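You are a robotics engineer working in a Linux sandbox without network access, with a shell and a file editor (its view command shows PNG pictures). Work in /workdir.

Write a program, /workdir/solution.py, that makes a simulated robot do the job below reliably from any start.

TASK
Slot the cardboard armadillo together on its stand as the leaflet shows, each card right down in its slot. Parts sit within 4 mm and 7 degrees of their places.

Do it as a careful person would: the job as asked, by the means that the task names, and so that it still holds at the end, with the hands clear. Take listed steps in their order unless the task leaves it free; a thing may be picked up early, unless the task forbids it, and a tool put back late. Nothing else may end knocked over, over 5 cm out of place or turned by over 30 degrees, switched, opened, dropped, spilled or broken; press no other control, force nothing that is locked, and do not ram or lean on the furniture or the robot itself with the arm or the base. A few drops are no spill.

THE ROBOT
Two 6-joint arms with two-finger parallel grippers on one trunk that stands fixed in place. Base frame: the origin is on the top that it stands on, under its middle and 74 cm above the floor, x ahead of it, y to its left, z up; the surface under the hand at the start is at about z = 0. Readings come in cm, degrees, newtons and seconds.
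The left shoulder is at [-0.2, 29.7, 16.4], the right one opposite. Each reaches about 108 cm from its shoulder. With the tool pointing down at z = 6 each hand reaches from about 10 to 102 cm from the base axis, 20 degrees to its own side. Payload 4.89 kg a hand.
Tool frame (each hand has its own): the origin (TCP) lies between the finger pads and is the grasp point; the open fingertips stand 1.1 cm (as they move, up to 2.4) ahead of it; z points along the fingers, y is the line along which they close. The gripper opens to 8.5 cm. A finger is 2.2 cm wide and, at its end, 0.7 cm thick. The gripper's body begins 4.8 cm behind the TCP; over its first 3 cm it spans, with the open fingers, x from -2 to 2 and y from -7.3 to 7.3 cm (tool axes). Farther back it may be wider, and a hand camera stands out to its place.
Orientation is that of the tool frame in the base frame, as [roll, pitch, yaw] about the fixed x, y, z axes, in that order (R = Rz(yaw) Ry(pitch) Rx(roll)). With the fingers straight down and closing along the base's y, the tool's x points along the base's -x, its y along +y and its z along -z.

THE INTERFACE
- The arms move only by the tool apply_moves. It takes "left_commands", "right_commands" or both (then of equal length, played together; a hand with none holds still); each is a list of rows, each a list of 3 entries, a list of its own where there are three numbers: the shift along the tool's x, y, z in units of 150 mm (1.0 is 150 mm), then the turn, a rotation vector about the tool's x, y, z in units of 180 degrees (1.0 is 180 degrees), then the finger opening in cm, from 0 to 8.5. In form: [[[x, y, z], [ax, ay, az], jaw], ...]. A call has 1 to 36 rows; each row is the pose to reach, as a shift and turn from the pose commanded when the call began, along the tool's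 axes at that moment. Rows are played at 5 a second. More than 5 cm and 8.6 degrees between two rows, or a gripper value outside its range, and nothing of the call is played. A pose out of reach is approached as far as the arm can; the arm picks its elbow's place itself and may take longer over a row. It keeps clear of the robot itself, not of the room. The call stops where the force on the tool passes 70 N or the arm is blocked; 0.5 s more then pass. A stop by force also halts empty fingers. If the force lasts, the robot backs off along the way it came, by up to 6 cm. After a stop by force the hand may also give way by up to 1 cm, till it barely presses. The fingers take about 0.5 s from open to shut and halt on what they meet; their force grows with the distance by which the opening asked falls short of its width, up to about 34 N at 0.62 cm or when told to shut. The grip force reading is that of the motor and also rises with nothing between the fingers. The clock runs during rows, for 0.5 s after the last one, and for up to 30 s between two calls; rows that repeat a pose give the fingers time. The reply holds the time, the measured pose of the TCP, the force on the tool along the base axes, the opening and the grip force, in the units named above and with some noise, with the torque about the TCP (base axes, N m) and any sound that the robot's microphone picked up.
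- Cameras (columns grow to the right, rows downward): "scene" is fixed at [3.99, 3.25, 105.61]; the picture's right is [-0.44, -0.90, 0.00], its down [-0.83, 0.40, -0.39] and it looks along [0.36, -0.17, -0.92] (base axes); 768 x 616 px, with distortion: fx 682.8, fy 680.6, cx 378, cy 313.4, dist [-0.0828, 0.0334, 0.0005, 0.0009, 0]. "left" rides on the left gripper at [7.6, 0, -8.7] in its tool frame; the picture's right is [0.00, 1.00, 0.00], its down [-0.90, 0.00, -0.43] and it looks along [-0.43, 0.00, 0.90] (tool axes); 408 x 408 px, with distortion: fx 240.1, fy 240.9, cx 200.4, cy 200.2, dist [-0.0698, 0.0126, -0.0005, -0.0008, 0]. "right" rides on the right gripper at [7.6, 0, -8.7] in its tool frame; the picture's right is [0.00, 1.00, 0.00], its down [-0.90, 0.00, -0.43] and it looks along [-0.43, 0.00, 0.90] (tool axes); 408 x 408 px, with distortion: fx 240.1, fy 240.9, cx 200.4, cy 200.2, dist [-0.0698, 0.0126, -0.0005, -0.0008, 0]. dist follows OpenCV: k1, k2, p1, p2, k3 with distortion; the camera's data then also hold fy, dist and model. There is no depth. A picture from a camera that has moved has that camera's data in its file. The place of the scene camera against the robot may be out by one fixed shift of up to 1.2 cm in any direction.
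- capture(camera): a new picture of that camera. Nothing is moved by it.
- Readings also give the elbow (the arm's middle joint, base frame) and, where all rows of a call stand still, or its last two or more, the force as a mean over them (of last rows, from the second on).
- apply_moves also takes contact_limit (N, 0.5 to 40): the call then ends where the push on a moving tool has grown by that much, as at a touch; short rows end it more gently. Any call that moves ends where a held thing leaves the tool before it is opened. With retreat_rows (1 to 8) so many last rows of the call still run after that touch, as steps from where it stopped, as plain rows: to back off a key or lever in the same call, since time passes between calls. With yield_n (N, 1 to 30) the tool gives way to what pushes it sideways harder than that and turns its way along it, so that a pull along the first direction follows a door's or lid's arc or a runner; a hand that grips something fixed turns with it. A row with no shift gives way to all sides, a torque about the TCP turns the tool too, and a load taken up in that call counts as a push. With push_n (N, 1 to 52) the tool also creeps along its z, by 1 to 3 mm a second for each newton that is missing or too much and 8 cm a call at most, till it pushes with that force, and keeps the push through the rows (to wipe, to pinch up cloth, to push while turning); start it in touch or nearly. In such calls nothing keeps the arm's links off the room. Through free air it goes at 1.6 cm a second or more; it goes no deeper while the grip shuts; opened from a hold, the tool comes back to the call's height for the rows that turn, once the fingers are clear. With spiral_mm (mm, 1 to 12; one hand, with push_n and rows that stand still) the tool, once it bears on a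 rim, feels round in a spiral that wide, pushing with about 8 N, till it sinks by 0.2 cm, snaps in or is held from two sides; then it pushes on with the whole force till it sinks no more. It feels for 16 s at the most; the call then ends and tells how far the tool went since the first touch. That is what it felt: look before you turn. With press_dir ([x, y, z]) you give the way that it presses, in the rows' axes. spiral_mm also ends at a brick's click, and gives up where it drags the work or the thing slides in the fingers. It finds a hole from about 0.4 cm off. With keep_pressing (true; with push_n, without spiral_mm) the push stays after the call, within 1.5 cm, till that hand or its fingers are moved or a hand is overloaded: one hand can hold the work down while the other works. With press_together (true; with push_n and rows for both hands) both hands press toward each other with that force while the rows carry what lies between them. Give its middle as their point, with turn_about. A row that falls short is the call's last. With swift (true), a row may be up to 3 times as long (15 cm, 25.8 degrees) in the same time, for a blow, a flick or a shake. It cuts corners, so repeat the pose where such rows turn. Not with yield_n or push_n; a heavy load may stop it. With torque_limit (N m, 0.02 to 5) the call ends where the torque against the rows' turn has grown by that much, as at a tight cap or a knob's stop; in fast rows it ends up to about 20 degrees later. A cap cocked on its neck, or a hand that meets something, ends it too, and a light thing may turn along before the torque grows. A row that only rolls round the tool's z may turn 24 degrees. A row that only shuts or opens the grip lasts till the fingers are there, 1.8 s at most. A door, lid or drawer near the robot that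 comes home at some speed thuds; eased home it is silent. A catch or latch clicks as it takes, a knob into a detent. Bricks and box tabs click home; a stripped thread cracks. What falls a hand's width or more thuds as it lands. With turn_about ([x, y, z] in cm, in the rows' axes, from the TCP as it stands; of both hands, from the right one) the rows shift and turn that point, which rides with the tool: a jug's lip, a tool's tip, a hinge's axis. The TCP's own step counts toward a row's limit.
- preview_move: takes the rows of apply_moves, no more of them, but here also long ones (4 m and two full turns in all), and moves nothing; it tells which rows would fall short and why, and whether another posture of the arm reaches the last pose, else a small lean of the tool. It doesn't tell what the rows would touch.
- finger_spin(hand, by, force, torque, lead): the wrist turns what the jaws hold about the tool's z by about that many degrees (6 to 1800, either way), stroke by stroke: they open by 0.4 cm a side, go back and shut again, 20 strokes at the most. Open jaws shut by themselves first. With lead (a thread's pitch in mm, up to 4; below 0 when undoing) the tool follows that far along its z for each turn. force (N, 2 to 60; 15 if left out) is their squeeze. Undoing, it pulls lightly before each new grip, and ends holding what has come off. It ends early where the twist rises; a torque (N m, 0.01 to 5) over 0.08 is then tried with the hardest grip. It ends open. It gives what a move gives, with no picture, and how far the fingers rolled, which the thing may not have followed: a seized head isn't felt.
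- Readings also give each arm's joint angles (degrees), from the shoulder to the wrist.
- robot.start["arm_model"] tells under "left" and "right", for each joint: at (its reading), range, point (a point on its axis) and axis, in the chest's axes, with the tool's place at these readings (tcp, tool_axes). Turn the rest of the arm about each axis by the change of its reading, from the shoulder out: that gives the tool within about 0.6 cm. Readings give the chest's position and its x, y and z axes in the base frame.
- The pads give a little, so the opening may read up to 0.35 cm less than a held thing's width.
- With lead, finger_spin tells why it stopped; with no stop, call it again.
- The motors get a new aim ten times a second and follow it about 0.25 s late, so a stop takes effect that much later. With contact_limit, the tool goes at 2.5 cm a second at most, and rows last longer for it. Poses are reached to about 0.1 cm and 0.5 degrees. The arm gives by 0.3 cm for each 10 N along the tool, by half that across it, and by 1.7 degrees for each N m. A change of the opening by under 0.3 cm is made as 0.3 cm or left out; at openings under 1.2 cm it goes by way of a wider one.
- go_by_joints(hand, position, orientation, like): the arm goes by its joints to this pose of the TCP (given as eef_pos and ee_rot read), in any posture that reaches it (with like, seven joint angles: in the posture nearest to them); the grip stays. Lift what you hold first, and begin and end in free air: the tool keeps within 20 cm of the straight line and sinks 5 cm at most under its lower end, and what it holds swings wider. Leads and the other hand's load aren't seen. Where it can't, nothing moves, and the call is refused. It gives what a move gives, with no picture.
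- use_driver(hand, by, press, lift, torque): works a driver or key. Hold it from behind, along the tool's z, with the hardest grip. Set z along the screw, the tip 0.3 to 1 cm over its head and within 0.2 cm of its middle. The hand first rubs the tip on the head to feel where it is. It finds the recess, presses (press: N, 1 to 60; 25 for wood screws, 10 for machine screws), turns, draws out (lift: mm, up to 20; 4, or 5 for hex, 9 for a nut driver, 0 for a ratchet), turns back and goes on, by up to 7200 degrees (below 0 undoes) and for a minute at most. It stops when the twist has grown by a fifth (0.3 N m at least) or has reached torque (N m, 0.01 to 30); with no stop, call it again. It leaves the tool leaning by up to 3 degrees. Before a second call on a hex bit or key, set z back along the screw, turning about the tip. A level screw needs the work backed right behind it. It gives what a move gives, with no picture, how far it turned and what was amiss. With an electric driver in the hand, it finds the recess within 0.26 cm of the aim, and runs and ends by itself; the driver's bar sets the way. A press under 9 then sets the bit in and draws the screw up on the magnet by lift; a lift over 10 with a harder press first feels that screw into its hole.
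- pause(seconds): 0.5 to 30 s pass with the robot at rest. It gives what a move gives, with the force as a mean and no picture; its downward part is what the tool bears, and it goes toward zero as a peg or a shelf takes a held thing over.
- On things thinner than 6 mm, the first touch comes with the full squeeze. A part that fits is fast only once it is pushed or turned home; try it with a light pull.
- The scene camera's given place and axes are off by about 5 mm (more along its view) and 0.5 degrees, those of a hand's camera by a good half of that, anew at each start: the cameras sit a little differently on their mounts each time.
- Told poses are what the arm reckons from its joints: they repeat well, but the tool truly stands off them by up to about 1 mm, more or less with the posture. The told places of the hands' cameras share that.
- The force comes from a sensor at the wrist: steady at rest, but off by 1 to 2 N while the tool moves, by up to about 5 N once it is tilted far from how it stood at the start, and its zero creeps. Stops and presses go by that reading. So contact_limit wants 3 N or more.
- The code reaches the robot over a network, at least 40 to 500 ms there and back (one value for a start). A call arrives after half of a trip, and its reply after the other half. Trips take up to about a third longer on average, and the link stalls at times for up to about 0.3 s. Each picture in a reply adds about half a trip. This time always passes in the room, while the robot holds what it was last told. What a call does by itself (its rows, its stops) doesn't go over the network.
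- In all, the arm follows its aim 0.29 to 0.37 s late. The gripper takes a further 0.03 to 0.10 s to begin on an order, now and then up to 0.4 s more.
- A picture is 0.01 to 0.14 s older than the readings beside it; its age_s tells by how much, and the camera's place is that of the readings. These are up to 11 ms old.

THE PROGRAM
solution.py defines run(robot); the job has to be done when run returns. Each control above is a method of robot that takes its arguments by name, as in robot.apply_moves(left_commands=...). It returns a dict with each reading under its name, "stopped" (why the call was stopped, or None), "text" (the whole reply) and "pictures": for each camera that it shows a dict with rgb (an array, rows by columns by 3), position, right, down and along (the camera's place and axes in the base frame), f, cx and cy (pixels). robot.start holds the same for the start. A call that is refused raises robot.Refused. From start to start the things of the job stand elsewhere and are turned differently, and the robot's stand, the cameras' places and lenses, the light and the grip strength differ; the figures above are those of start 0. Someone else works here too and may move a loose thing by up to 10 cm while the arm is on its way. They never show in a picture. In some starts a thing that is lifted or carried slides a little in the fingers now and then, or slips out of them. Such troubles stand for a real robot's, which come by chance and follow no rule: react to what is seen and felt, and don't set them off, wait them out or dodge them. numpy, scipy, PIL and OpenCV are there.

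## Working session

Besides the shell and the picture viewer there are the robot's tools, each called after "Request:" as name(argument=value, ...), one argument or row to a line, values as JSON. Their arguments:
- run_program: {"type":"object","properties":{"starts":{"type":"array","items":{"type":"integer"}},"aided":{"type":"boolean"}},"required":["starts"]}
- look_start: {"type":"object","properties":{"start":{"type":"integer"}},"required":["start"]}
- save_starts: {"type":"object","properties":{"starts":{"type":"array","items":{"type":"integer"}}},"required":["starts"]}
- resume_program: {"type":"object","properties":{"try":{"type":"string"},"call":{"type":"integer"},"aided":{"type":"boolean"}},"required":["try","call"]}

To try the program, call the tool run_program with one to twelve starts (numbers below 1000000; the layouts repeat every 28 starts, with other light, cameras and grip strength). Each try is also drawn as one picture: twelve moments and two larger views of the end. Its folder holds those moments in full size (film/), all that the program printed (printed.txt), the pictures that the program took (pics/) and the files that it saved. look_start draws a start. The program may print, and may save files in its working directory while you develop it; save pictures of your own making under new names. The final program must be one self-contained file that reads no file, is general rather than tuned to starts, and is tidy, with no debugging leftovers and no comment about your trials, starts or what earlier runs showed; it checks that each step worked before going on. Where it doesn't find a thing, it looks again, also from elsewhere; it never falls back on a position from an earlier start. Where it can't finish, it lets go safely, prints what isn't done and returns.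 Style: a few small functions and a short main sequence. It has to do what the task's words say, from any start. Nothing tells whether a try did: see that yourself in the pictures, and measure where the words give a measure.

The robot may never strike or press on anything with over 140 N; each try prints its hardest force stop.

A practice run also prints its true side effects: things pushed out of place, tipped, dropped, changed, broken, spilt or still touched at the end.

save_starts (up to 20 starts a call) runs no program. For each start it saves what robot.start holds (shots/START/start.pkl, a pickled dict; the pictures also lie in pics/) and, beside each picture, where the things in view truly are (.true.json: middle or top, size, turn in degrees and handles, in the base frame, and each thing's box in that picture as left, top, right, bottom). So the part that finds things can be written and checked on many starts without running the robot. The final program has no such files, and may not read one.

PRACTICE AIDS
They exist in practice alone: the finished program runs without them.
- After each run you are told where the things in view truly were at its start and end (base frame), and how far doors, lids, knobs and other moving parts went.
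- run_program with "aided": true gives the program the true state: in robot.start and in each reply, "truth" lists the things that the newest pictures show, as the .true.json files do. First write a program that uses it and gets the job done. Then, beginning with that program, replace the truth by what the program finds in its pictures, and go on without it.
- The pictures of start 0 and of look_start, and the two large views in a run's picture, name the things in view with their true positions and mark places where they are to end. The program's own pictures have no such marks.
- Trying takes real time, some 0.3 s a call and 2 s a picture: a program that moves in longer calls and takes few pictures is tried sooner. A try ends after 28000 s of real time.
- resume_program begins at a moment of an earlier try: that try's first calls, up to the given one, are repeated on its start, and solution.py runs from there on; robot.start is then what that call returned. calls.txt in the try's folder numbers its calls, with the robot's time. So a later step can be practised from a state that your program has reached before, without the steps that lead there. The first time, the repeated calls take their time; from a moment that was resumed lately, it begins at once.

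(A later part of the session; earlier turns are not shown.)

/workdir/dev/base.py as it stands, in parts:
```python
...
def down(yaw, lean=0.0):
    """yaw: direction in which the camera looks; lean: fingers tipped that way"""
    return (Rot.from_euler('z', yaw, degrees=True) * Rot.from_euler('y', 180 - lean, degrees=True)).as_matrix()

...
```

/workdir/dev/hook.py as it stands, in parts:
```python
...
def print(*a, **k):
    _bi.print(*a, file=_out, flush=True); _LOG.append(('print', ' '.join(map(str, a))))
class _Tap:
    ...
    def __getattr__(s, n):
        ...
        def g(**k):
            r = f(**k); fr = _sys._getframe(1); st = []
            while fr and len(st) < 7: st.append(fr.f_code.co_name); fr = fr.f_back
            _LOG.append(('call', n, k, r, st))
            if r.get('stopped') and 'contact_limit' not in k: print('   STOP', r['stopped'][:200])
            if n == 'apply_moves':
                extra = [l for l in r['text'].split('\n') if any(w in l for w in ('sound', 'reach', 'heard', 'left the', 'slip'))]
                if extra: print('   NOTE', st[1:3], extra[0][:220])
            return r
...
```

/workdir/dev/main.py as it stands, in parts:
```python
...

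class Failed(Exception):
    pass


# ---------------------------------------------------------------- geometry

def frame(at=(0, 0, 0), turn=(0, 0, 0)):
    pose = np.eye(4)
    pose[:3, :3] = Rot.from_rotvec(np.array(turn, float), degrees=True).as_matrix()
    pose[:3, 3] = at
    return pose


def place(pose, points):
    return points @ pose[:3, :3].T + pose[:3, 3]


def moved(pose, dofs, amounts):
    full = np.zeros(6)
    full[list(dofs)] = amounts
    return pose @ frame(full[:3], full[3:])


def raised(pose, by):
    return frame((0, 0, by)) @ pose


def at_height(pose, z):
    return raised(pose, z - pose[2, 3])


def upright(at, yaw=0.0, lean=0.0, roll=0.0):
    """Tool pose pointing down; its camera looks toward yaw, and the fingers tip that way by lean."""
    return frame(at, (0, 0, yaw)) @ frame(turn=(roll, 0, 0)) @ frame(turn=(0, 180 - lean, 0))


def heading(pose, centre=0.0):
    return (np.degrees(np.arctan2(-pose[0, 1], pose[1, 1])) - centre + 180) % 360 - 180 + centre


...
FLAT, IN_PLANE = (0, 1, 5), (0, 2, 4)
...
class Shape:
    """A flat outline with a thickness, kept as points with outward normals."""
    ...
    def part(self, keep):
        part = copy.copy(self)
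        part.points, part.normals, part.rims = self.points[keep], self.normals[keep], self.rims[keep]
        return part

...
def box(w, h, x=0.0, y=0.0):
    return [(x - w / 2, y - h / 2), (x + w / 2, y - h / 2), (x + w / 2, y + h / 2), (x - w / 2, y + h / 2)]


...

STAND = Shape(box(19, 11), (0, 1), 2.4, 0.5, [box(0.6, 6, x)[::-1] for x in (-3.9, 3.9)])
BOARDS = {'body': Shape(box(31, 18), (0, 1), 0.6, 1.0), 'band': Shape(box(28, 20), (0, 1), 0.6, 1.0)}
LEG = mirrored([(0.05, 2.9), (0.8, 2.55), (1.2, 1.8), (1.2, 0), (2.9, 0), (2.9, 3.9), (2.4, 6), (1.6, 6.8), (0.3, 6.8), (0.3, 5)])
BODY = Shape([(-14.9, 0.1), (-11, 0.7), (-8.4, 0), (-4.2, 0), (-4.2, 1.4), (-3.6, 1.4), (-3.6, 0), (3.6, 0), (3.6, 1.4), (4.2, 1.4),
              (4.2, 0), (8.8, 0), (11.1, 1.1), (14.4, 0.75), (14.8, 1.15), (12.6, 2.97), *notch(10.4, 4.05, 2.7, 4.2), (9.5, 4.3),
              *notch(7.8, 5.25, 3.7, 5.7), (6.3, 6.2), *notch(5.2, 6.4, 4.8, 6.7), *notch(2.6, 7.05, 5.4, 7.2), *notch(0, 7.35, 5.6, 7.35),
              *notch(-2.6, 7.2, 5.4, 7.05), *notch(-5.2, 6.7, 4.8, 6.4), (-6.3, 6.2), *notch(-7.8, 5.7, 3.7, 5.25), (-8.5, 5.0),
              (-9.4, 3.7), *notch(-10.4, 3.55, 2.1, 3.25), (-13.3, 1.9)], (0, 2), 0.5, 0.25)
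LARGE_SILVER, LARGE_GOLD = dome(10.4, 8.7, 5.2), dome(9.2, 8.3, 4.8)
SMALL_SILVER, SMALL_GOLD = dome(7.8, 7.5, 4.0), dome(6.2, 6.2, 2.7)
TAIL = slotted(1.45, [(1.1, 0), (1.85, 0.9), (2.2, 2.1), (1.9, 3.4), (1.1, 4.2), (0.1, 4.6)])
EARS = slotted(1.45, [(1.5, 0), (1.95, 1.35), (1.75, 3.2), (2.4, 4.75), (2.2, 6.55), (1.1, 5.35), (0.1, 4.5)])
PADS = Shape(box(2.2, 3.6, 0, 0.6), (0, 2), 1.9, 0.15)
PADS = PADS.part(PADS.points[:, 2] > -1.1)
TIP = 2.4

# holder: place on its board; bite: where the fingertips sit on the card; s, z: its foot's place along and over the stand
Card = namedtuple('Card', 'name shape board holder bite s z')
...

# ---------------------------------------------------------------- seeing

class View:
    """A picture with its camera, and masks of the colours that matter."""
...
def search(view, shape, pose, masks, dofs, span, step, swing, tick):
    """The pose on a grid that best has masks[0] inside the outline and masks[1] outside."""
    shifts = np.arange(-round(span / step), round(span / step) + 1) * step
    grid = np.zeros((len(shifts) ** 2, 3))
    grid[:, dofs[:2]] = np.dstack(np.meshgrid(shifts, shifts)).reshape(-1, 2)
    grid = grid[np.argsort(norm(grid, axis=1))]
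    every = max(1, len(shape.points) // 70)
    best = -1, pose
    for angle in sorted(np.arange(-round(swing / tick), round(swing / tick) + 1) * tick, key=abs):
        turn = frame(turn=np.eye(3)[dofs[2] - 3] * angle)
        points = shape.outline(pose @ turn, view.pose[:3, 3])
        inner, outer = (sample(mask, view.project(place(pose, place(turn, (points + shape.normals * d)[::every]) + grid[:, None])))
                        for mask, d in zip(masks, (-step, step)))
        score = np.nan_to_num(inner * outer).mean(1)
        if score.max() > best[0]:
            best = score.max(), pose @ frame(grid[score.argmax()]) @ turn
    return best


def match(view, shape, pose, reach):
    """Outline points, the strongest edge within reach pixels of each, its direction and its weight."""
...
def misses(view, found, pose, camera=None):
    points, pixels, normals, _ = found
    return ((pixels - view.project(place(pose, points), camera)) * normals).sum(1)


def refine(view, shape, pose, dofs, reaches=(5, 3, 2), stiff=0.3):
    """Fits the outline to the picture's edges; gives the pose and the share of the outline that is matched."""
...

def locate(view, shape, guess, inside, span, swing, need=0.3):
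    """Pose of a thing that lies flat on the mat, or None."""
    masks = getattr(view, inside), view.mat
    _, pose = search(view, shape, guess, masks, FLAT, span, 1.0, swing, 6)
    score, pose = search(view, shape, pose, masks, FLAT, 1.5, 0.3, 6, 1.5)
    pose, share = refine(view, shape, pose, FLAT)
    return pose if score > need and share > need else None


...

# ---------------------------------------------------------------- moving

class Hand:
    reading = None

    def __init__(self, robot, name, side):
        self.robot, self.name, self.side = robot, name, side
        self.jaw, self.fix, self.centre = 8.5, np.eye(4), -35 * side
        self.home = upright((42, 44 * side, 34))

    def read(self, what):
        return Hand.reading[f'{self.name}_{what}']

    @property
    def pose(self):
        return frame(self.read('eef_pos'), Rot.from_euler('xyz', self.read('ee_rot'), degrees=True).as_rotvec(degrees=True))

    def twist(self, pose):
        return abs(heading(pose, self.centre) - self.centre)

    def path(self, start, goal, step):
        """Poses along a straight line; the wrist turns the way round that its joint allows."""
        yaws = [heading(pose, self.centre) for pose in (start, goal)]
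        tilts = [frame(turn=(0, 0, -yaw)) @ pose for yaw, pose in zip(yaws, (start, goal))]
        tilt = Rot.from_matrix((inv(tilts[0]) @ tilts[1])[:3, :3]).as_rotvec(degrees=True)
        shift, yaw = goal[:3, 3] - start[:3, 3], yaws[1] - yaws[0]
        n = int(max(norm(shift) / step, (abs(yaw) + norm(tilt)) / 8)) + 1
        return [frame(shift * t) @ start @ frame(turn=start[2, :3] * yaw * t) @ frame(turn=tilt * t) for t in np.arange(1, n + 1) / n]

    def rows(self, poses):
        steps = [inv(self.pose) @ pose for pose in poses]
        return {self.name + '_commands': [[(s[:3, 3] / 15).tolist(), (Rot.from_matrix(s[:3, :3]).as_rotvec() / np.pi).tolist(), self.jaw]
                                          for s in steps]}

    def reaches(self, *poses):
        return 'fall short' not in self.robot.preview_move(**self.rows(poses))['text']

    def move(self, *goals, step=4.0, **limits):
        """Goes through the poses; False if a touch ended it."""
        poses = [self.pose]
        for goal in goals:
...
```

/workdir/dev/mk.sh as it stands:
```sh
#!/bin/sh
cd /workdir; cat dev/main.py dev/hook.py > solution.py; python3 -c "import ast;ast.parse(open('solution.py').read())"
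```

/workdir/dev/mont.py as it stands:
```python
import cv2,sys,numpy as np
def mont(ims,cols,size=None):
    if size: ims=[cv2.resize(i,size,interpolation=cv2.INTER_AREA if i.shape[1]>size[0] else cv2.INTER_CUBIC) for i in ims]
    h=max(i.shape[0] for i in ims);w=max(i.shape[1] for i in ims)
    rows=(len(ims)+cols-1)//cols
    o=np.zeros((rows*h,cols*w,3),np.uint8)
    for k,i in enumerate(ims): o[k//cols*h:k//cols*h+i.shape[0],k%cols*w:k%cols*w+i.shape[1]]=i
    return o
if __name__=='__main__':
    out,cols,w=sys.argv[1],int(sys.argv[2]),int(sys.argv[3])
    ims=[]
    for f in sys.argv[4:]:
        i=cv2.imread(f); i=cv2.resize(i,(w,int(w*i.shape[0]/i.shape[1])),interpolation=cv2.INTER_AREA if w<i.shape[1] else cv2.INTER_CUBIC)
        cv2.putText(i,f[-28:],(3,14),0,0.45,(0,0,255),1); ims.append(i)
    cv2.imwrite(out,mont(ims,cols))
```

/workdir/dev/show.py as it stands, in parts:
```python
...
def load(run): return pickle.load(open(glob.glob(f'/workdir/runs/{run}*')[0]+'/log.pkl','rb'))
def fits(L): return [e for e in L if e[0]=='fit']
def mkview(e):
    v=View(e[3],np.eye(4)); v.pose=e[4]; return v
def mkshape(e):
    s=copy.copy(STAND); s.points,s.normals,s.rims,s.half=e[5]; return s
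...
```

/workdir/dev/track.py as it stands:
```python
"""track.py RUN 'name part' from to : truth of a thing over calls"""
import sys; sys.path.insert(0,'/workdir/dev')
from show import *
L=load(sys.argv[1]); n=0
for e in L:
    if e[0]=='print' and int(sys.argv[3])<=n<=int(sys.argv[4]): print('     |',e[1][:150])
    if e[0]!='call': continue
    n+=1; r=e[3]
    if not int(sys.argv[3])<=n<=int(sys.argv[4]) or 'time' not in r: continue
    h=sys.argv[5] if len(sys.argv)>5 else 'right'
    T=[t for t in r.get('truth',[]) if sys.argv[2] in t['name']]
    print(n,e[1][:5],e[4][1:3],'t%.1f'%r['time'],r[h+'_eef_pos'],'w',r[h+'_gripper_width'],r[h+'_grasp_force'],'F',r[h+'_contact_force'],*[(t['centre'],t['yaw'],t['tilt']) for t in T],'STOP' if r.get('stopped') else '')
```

```bash
cd /workdir && python3 - <<'E'
s=open('dev/main.py').read()
head=s[:s.index('# ---------------------------------------------------------------- moving')]
head=head.replace('''class Failed(Exception):
    pass
''','''class Failed(Exception):
    """The job cannot go on."""


class Setback(Exception):
    """This go went wrong, but another one may work."""
''')
head=head.replace('''STAND = Shape(box(19, 11), (0, 1), 2.4, 0.5, [box(0.6, 6, x)[::-1] for x in (-3.9, 3.9)])
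BOARDS = {'body': Shape(box(31, 18), (0, 1), 0.6, 1.0), 'band': Shape(box(28, 20), (0, 1), 0.6, 1.0)}
''','''STAND = Shape(box(19, 11), (0, 1), 2.4, 0.5, [box(0.6, 6, x)[::-1] for x in (-3.9, 3.9)])
BASES = {'stand': STAND, 'body board': Shape(box(31, 18), (0, 1), 0.6, 1.0), 'band board': Shape(box(28, 20), (0, 1), 0.6, 1.0)}
''')
a=head.index('# holder: place on its board'); b=head.index('# ---------------------------------------------------------------- seeing')
head=head[:a]+'''# holder: its place on the board; bite: where the fingertips sit on it; s, z: its foot's place along and over the stand;
# lead: how far over that place it first meets the work
Card = namedtuple('Card', 'name shape board holder bite s z lead')


def steps(head_left):
    """The cards in the leaflet's order; s counts toward the head."""
    left = 1 if head_left else -1
    return [Card('first leg card', LEG, 'body board', (6, -5.5), (0, 3.2), 3.9, 1.0, 1.4),
            Card('second leg card', LEG, 'body board', (6, 0), (0, 3.2), -3.9, 1.0, 1.4),
            Card('body card', BODY, 'body board', (0, 6), (0, 3.2), 0, 4.6, 3.2),
            Card('large silver band', LARGE_SILVER, 'band board', (-7, -2.4), (2.0, 4.4), 0, 5.0, 7.0),
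            Card('first large gold band', LARGE_GOLD, 'band board', (7, -2.4), (2.0, 4.7), 2.6, 5.2, 6.7),
            Card('second large gold band', LARGE_GOLD, 'band board', (-7, -7.2), (2.0, 4.7), -2.6, 5.2, 6.7),
            Card('first small silver band', SMALL_SILVER, 'band board', (-7, 7.2), (1.9, 4.2), 5.2 * left, 5.4, 5.9),
            Card('second small silver band', SMALL_SILVER, 'band board', (-7, 2.4), (1.9, 4.2), -5.2 * left, 5.4, 5.9),
            Card('first small gold band', SMALL_GOLD, 'band board', (7, 7.2), (1.8, 3.3), 7.8 * left, 5.6, 4.7),
            Card('second small gold band', SMALL_GOLD, 'band board', (7, 2.4), (1.8, 3.3), -7.8 * left, 5.6, 4.7),
            Card('tail ring', TAIL, 'body board', (-6, -5.5), (1.7, 2.4), -10.4, 5.25, 2.9),
            Card('ear card', EARS, 'body board', (-6, 0), (1.7, 2.4), 10.4, 5.85, 3.0)]


'''+head[b:]
head=head.replace('''        turn = frame(turn=np.eye(3)[dofs[2] - 3] * angle)
''','''        turn = frame(middle, np.eye(3)[dofs[2] - 3] * angle) @ frame(-middle)
''').replace('''    every = max(1, len(shape.points) // 70)
''','''    every, middle = max(1, len(shape.points) // 70), shape.points.mean(0)
''')
a=head.index('def locate('); 
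head=head[:a]+'''def locate(view, shape, guess, span, swing):
    """Pose of the stand or a board, or None."""
    masks = (view.warm, view.ground) if shape is STAND else (view.blue, view.mat)
    _, pose = search(view, shape, guess, masks, FLAT, span, 1.0, swing, 6)
    score, pose = search(view, shape, pose, masks, FLAT, 1.5, 0.3, 6, 1.5)
    pose, share = refine(view, shape, pose, FLAT)
    d = inv(guess) @ pose
    print('  locate %d score %.2f share %.2f' % (len(shape.points), score, share), d[:2, 3].round(2), round(heading(d), 2))
    return pose if score > 0.25 and share > 0.25 else None


def locate_card(view, shape, guess):
    """Pose of a card that is held up against the mat and may have slid in its plane, or None."""
    masks = 1 - view.ground, view.ground
    guesses = guess, search(view, shape, guess, masks, IN_PLANE, 4, 0.4, 90, 5)[1]
    guesses = [search(view, shape, pose, masks, IN_PLANE, 0.6, 0.15, 6, 1.5)[1] for pose in guesses]
    pose, share = max((refine(view, shape, pose, IN_PLANE, (4, 2)) for pose in guesses), key=lambda fit: fit[1])
    d = inv(guess) @ pose
    print('  held share %.2f' % share, d[[0, 2], 3].round(2), round(np.degrees(np.arctan2(d[0, 2], d[2, 2])), 1))
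    return pose if share > 0.5 else None


def calibrate(views, stand):
    """The camera's true place on its hand, from several views of the stand; None if they disagree."""
    poses = [search(view, STAND, stand, (view.warm, view.ground), FLAT, 2, 0.3, 3, 1.5)[1] for view in views]
    poses = [refine(view, STAND, pose, FLAT)[0] for view, pose in zip(views, poses)]
    x = np.zeros(10)
    for scale in (1.5, 0.6, 0.35, 0.35):
        found = [match(view, STAND, pose, 3) for view, pose in zip(views, poses)]

        def residuals(x):
            fix, pose = frame(x[:3], x[3:6]), moved(stand, FLAT, x[6:9])
            return np.concatenate([(misses(v, f, pose, v.told @ fix) - x[9]) * f[3] for v, f in zip(views, found)] + [x[:6] * 0.5])

        x = least_squares(residuals, x, loss='cauchy', f_scale=scale).x
        poses = [moved(stand, FLAT, x[6:9])] * len(views)
        for view in views:
            view.pose = view.told @ frame(x[:3], x[3:6])
    shares = [(np.abs(misses(v, f, poses[0])) < 1).sum() / len(STAND.points) for v, f in zip(views, found)]
    print('cal', x.round(2), np.round(shares, 2))
    return frame(x[:3], x[3:6]) if min(shares) > 0.35 else None


'''
tail='''# ---------------------------------------------------------------- moving

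class Hand:
    reading = None

    def __init__(self, robot, name, side):
        self.robot, self.name, self.side = robot, name, side
        self.jaw, self.fix, self.held, self.centre = 8.5, np.eye(4), None, -35 * side
        self.home = upright((40, 52 * side, 34))

    def read(self, what):
        return Hand.reading[f'{self.name}_{what}']

    @property
    def pose(self):
        return frame(self.read('eef_pos'), Rot.from_euler('xyz', self.read('ee_rot'), degrees=True).as_rotvec(degrees=True))

    def twist(self, pose):
        return abs(heading(pose, self.centre) - self.centre)

    def path(self, start, goal, step):
        """Poses along a straight line; the wrist turns the way round that its joint allows."""
        yaws = [heading(pose, self.centre) for pose in (start, goal)]
        tilts = [frame(turn=(0, 0, -yaw)) @ pose for yaw, pose in zip(yaws, (start, goal))]
        tilt = Rot.from_matrix((inv(tilts[0]) @ tilts[1])[:3, :3]).as_rotvec(degrees=True)
        shift, yaw = goal[:3, 3] - start[:3, 3], yaws[1] - yaws[0]
        n = int(max(norm(shift) / step, (abs(yaw) + norm(tilt)) / 8)) + 1
        return [frame(shift * t) @ start @ frame(turn=start[2, :3] * yaw * t) @ frame(turn=tilt * t) for t in np.arange(1, n + 1) / n]

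    def rows(self, poses):
        steps = [inv(self.pose) @ pose for pose in poses]
        return {self.name + '_commands': [[(s[:3, 3] / 15).tolist(), (Rot.from_matrix(s[:3, :3]).as_rotvec() / np.pi).tolist(), self.jaw]
                                          for s in steps]}

    def reaches(self, *poses):
        return 'fall short' not in self.robot.preview_move(**self.rows(poses))['text']

    def play(self, poses, **limits):
        """One call; False if a touch ended it."""
        Hand.reading = self.robot.apply_moves(**self.rows(poses), **limits)
        if self.held is not None and not self.holds():
            self.held = None
            raise Setback('it slipped out of the fingers')
        if Hand.reading['stopped'] and not limits:
            raise Setback(Hand.reading['stopped'])
        return not Hand.reading['stopped']

    def move(self, *goals, step=4.0, **limits):
        """Goes through the poses; True if it got to the last one."""
        poses = [self.pose]
        for goal in goals:
            poses += self.path(poses[-1], goal, step)
        poses = poses[1:] + poses[-1:]
        return all(self.play(poses[k:k + 36], **limits) for k in range(0, len(poses), 36)) and apart(self.pose, goals[-1]) < 0.4

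    def push_down(self, goal, force):
        """Goes slowly down to just under goal; gives how far over it the hand was stopped."""
        self.move(raised(goal, -0.5), step=0.3, contact_limit=force)
        return self.pose[2, 3] - goal[2, 3]

    def grip(self, opening):
        self.jaw, self.held = opening, None
        self.play([self.pose] * 3)

    def holds(self):
        return self.jaw == 0 and 0.3 < self.read('gripper_width') < 0.8

    def go_home(self):
        if apart(self.pose, self.home) > 1:
            self.move(at_height(self.pose, max(self.pose[2, 3], 25)), self.home)

    def look(self):
        return View(self.robot.capture(camera=self.name)['pictures'][self.name], self.fix)


# ---------------------------------------------------------------- the job

class Job:
    def __init__(self, robot):
        Hand.reading = robot.start
        self.left, self.right = self.hands = Hand(robot, 'left', 1), Hand(robot, 'right', -1)
        self.places, self.mount = {}, None

    def other(self, hand):
        return self.right if hand is self.left else self.left

    @property
    def body(self):
        return self.places['stand'] @ self.mount

    def scan(self, hand, name, guess):
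        """Looks for the stand or a board in the part of the table round guess."""
        for aside, yaw in ((0, 0), (0, -60 * hand.side), (10, 0), (-10, 0)):
            hand.move(upright(guess[:3, 3] * (1, 1, 0) + (0, aside, 35), yaw))
            pose = locate(hand.look(), BASES[name], guess, 22, 90 if name == 'stand' else 42)
            if pose is not None:
                return pose
        raise Failed(f'the {name} is nowhere to be seen')

    def find(self, hand, name, yaw, height=26):
        """Measures the stand or a board from right over it, following it if it has been moved."""
        for _ in range(4):
            last = self.places[name]
            hand.move(upright((*last[:2, 3], height), yaw) @ frame((-3, 0, 0)))
            pose = locate(hand.look(), BASES[name], last, 12, 24)
            self.places[name] = self.scan(hand, name, last) if pose is None else pose
            if pose is not None and apart(pose, last) < 2:
                return pose
        raise Failed(f'the {name} cannot be measured')

    def calibrate(self, hand):
        for _ in range(3):
            stand, views = self.find(hand, 'stand', hand.centre), []
            for yaw, z, aside in ((0, 24, 9), (0, 24, -9), (-120, 24, 0), (-120, 14, 0), (-30, 14, 0), (60, 14, 0), (130, 14, 0)):
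                hand.move(upright((*stand[:2, 3], z), hand.centre + yaw) @ frame((0, aside, 0)))
                views.append(hand.look())
            fix = calibrate(views, stand)
            if fix is not None:
                hand.fix = fix
                return
        raise Failed(f'the {hand.name} camera gives no steady view of the stand')

    def survey(self):
        for hand in self.hands:
            hand.move(at_height(hand.pose, 35), hand.home)
        for hand, name, y in ((self.left, 'body board', 20), (self.right, 'band board', -30)):
            self.places[name] = self.scan(hand, name, frame((33, y, 0.3)))
            if hand is self.left:
                self.places['stand'] = self.scan(hand, 'stand', frame((35, -6, 1.2)))
            self.calibrate(hand)
            hand.go_home()

    def pick(self, hand, card):
        hand.jaw = 2.0
        rest = self.find(hand, card.board, heading(self.places[card.board]), 24) @ frame((*card.holder, 0.3))
        for lean in (0, -15, -25, -35):
            grasp = rest @ upright((card.bite[0], 0, card.bite[1]), 0, lean) @ frame((0, 0, -TIP))
            if hand.reaches(at_height(grasp, 18), grasp):
                break
        print(card.name, hand.name, 'lean', lean)
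        hand.move(at_height(grasp, 14))
        if not hand.move(grasp, contact_limit=8):
            raise Setback('the fingers could not get round it')
        hand.grip(0)
        if not hand.holds():
            raise Setback('it was not between the fingers')
        hand.held = inv(hand.pose) @ rest
        hand.move(raised(grasp, 3), step=1.0)
        hand.move(at_height(grasp, 19))

    def inspect(self, hand, card):
        """Measures the card's pose in the hand, as the other hand's camera sees it beside the finger pads."""
        eye = self.other(hand)
        eye.jaw = 8.5
        for x in (38, 32, 44):
            hand.move(upright((x, 21 * hand.side, 27), -35 * hand.side, 0, -28 * hand.side))
            middle = place(hand.pose @ hand.held, card.shape.points.mean(0))
            eye.move(upright(middle, 55 * hand.side, 27) @ frame((1.0, 0, -9.4)))
            view = eye.look()
            eye.move(eye.home)
            tool, _ = refine(view, PADS, hand.pose, (0, 2), (3, 2))
            pose = locate_card(view, card.shape, tool @ hand.held)
            if pose is not None:
                hand.held = inv(tool) @ pose
                return
        raise Setback('it cannot be made out in the hand')

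    def seat(self, card, flip):
        """Where the card belongs, by the stand."""
        base = self.places['stand'] if self.mount is None else self.body @ frame((0, 0, -3.4))
        return base @ frame((card.s, 0, card.z - 1.2), (0, 0, 90 * (card.shape is not BODY) + flip))

    def hold_body(self, hand, card):
        s = -12.9 * np.sign(card.s)
        end = self.body @ frame((s, 0, 0.2), (0, 0, 180 * (s < 0)))
        grasp = end @ upright((0, 0, 0), 0, -18) @ frame((0, 0, -TIP))
        if hand.twist(grasp) > 125:
            grasp = end @ upright((0, 0, TIP), 180)
        hand.jaw = 2.0
        hand.move(at_height(grasp, 25), raised(grasp, 3.5))
        if not hand.move(grasp, contact_limit=6):
            raise Setback('the other hand could not get round the body card')
        hand.grip(0)
        if not hand.holds():
            raise Setback('the other hand missed the body card')

    def sight(self, hand, card, flip):
        """The card's seat as seen from close over it."""
        view = hand.look()
        if self.mount is None:
            stand = locate(view, STAND, self.places['stand'], 2, 6)
            if stand is None:
                raise Setback('the stand has been moved')
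            self.places['stand'] = stand
            return self.seat(card, flip)
        body, share = refine(view, BODY.part(BODY.points[:, 0] * np.sign(card.s) >= abs(card.s) - 2), self.body, (1, 5), (3, 2), 1.0)
        d = inv(self.body) @ body
        print('  body share %.2f' % share, (place(d, np.array([card.s, 0, 0])) - (card.s, 0, 0))[:2].round(2), round(heading(d), 2))
        if share < 0.3:
            raise Setback('the body card is not where it was')
        return body @ inv(self.body) @ self.seat(card, flip)

    def lower(self, hand, card, seat):
        """Pushes the held card into its slot, trying a little to each side where it is blocked."""
        force, slack = (6, 0.06) if card.shape is LEG else (12, 0.13)
        gap = card.lead
        for x, y in ((0, 0), (0, 1), (0, -1), (1.5, 0), (-1.5, 0), (0, 2), (0, -2)):
            aim = seat @ frame((x * slack, y * slack, 0)) @ inv(hand.held)
            if not hand.move(raised(aim, gap + 0.4), contact_limit=force):
                break
            gap = hand.push_down(aim, force)
            print('  seat', (inv(seat) @ hand.pose @ hand.held)[:3, 3].round(2), bool(Hand.reading['stopped']))
            if gap > 0.7 and card.shape is LEG:
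                hand.play([hand.pose] * 2, push_n=8, spiral_mm=3, press_dir=(-hand.pose[2, :3]).tolist())
                gap = hand.pose[2, 3] - aim[2, 3]
                print('  spiral', (inv(seat) @ hand.pose @ hand.held)[:3, 3].round(2), Hand.reading['text'].split('chest axes')[-1][-250:])
            if gap < 0.7:
                return
        raise Setback('it does not go into its slot')

    def press(self, hand, card, seat):
        """Lets go, and pushes on the card's top with the shut fingertips to feel that it is right down."""
        points = card.shape.points
        top = upright(place(seat, np.array([0, 0, points[abs(points[:, 0]) < 1.15, 2].max() + TIP])), heading(hand.pose))
        hand.grip(1.3)
        hand.move(at_height(hand.pose, top[2, 3] + 2.5), step=1.5)
        hand.jaw = 0
        hand.move(raised(top, 2.5), raised(top, 1.2))
        proud = hand.push_down(top, 12)
        print('  press %.2f' % proud, bool(Hand.reading['stopped']))
        if abs(proud) > 0.3:
            raise Failed(f'the {card.name} is not right down in its slot')

    def insert(self, hand, card):
        flip = min((0, 180), key=lambda flip: hand.twist(self.seat(card, flip) @ inv(hand.held)))
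        self.find(hand, 'stand', heading(self.seat(card, flip) @ inv(hand.held)))
        goal = self.seat(card, flip) @ inv(hand.held)
        hand.move(at_height(goal, 26), raised(goal, {LEG: 8.5, BODY: 6}.get(card.shape, 15 - card.z)))
        if abs(card.s) > 4:
            self.hold_body(self.other(hand), card)
        seat = self.sight(hand, card, flip)
        self.lower(hand, card, seat)
        self.press(hand, card, seat)
        if card.shape is BODY:
            self.mount = inv(self.places['stand']) @ seat

    def withdraw(self, hand):
        """The working hand goes home, then the one that held the body card."""
        hand.go_home()
        helper = self.other(hand)
        if helper.jaw == 0:
            helper.grip(2.0)
        helper.go_home()

    def fit(self, card):
        if self.mount is None:
            hand = self.left
        else:
            hand = self.left if abs(card.s) > 4 and card.s * self.body[1, 0] > 0 else self.right
        for _ in range(5):
            try:
                if hand.held is None:
                    self.pick(hand, card)
                self.inspect(hand, card)
                self.insert(hand, card)
                return
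            except Setback as setback:
                print(f'{card.name}: {setback}')
                if hand.held is None:
                    hand.grip(2.0)
            finally:
                self.withdraw(hand)
        raise Failed(f'the {card.name} could not be fitted')


def run(robot):
    job = Job(robot)
    try:
        job.survey()
        for card in steps(True)[:3]:
            job.fit(card)
        for card in steps(job.body[1, 0] > 0)[3:]:
            job.fit(card)
    except (Failed, Setback) as trouble:
        print('not done:', trouble)
'''
head=head.replace('''def raised(pose, by):''','''def apart(a, b):
    return norm(a[:3, 3] - b[:3, 3])


def raised(pose, by):''')
open('dev/main.py','w').write(head+tail)
E
cat > dev/t_cal2.py <<'E'
import sys,time; sys.path.insert(0,'/workdir/dev')
from show import *
for d in sorted(glob.glob(f'/workdir/runs/017*'))[:6]:
    L=pickle.load(open(d+'/log.pkl','rb')); F=fits(L)
    C=[e for e in F if e[2]=='calibrate']; S=F[3][7][0]
    t=time.time(); fl=calibrate([View(e[3],np.eye(4)) for e in C[:7]],S); fr=calibrate([View(e[3],np.eye(4)) for e in C[7:14]],S); print(time.time()-t)
    if '16' in d or '19' in d:
      for e in F:
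        if e[2]=='inspect' and len(e[5][0])!=61:
            t=time.time(); locate_card(mkview(e),mkshape(e),e[6])
      print(time.time()-t)
E
python3 dev/t_cal2.py
```

```text
cal [-0.25  0.07 -0.49 -0.2   0.43 -0.26 -0.15 -0.02 -0.19 -0.02] [0.78 0.65 0.78 0.78 0.99 0.78 0.78]
cal [-0.19 -0.09 -0.19  0.19  0.14  0.08 -0.18 -0.03 -0.17 -0.06] [0.87 0.78 0.78 0.78 0.99 0.78 1.  ]
0.9213359355926514
cal [ 0.26 -0.26 -0.17 -0.17  0.36  0.17  0.5   0.28  0.11 -0.15] [0.77 0.87 1.   0.99 0.77 0.99 0.76]
cal [ 0.27  0.19 -0.01 -0.02  0.26 -0.17  0.52  0.2   0.24 -0.26] [0.78 0.78 0.78 0.78 1.   0.76 0.77]
0.8828001022338867
cal [-0.29  0.25  0.04  0.2   0.25 -0.28 -0.39  0.11  0.14  0.12] [0.78 0.78 1.   0.99 0.98 0.77 0.78]
cal [ 0.3  -0.13 -0.08  0.05 -0.   -0.32 -0.36  0.11  0.13  0.04] [0.87 0.78 0.78 0.77 1.   0.78 0.99]
0.853823184967041
cal [ 0.02  0.15 -0.18 -0.03 -0.02 -0.21 -0.   -0.09 -0.34  0.03] [0.78 0.87 1.   0.99 0.78 1.   0.78]
cal [ 0.02 -0.02 -0.13  0.04 -0.17 -0.05 -0.05 -0.11 -0.21  0.01] [0.65 0.78 0.77 0.77 1.   0.77 1.  ]
0.8462564945220947
  held share 0.87 [-0.01  0.15] 3.4
  held share 0.86 [-0.04  0.11] 3.6
  held share 0.79 [-0.06  0.12] 0.0
  held share 0.90 [-0.06  0.07] 1.8
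  held share 0.92 [-0.07  0.12] 2.3
  held share 0.97 [-0.04 -0.1 ] 1.9
  held share 0.91 [4.53 3.3 ] -72.6
0.3367776870727539
cal [-0.14  0.04  0.53 -0.1   0.14 -0.12  0.04  0.3   0.15 -0.03] [0.78 0.65 1.   0.95 1.   1.   0.78]
cal [-0.11  0.06  0.02 -0.12  0.59  0.02 -0.01  0.36  0.26  0.17] [0.87 0.78 0.78 0.78 1.   0.77 1.  ]
0.9069271087646484
  held share 0.85 [0.07 0.13] -2.1
  held share 0.83 [-0.12  0.19] 4.4
  held share 0.73 [-0.1   0.13] -0.0
  held share 0.28 [-1.76 -2.55] 53.5
  held share 0.94 [-0.12  0.08] 2.3
  held share 0.94 [0.01 0.1 ] -0.0
  held share 0.90 [-0.02 -0.1 ] -0.4
  held share 0.93 [0.01 0.08] -0.1
  held share 0.96 [-0.07 -0.12] 2.0
  held share 0.92 [-0.06  0.1 ] 1.5
  held share 0.78 [-0.01 -0.05] 1.3
  held share 0.78 [-0.02  0.1 ] -0.0
0.2671167850494385
cal [ 0.12 -0.34  0.3   0.16 -0.28 -0.22 -0.24  0.5  -0.17 -0.18] [0.87 0.78 0.76 0.72 0.99 0.77 0.98]
cal [ 0.19 -0.07  0.69 -0.19  0.36  0.31 -0.14  0.53 -0.22 -0.07] [0.78 0.87 0.98 0.96 0.75 0.99 0.75]
0.921576738357544
```

```bash
cd /workdir && cat > dev/rep.py <<'E'
"""short report of a batch"""
import sys,glob,re,json
for d in sorted(glob.glob(f'/workdir/runs/{sys.argv[1]}*'),key=lambda d:int(d.split('start')[1])):
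    T=open(d+'/out.txt').read(); out=[]
    for l in T.split('\n'):
        m=re.match(r'(.*) (left|right) lean (-?\d+)',l)
        if m:
            out.append(''.join(w[0] for w in m[1].split()).upper()+m[2][0]+('/'+m[3] if m[3]!='0' else ''))
        elif l.startswith('  seat') or l.startswith('  spiral'):
            v=re.search(r'\[(.*?)\]',l)[1].split()
            if abs(float(v[2]))>0.25 or 'spiral' in l[:9]: out[-1]+='(%s%s)'%('B' if 'seat' in l[:7] else 'S',v[2])
        elif l.startswith('  press'):
            if abs(float(l.split()[1]))>0.15: out[-1]+='(P%s)'%l.split()[1]
        elif l.startswith('  held'):
            v=[float(x) for x in re.findall(r'-?\d+\.\d*',l)]
            if v[0]<0.65 or abs(v[1])>0.4 or abs(v[2])>0.3 or abs(v[3])>2.5: out[-1]+='(H%s)'%','.join(map(str,v))
        elif l.startswith('  locate'):
            v=[float(x) for x in re.findall(r'-?\d+\.\d*',l)]
            if out and (min(v[:2])<0.35 or max(map(abs,v[2:4]))>0.5): out.append('<'+l.strip()+'>')
        elif l.startswith('  body'):
            if float(l.split()[2])<0.4: out[-1]+='(b%s)'%l.split()[2]
        elif re.match(r'   NOTE',l): out.append('<'+l[8:].replace(' hand out of reach, approached as far as the arm can','')[:130]+'>')
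        elif not re.match(r'cal|$|   STOP|\w+[ _].*: [\[\d]',l): out.append('<'+l.strip()[:150]+'>')
    print(d[14:],' '.join(out), open(d+'/calls.txt').read().split('\n')[-2].split()[1])
E
sed -i "s/'contact_limit' not in k:/'contact_limit' not in k and 'push_n' not in k:/" dev/hook.py; sh dev/mk.sh
```

```text
(no output)
```

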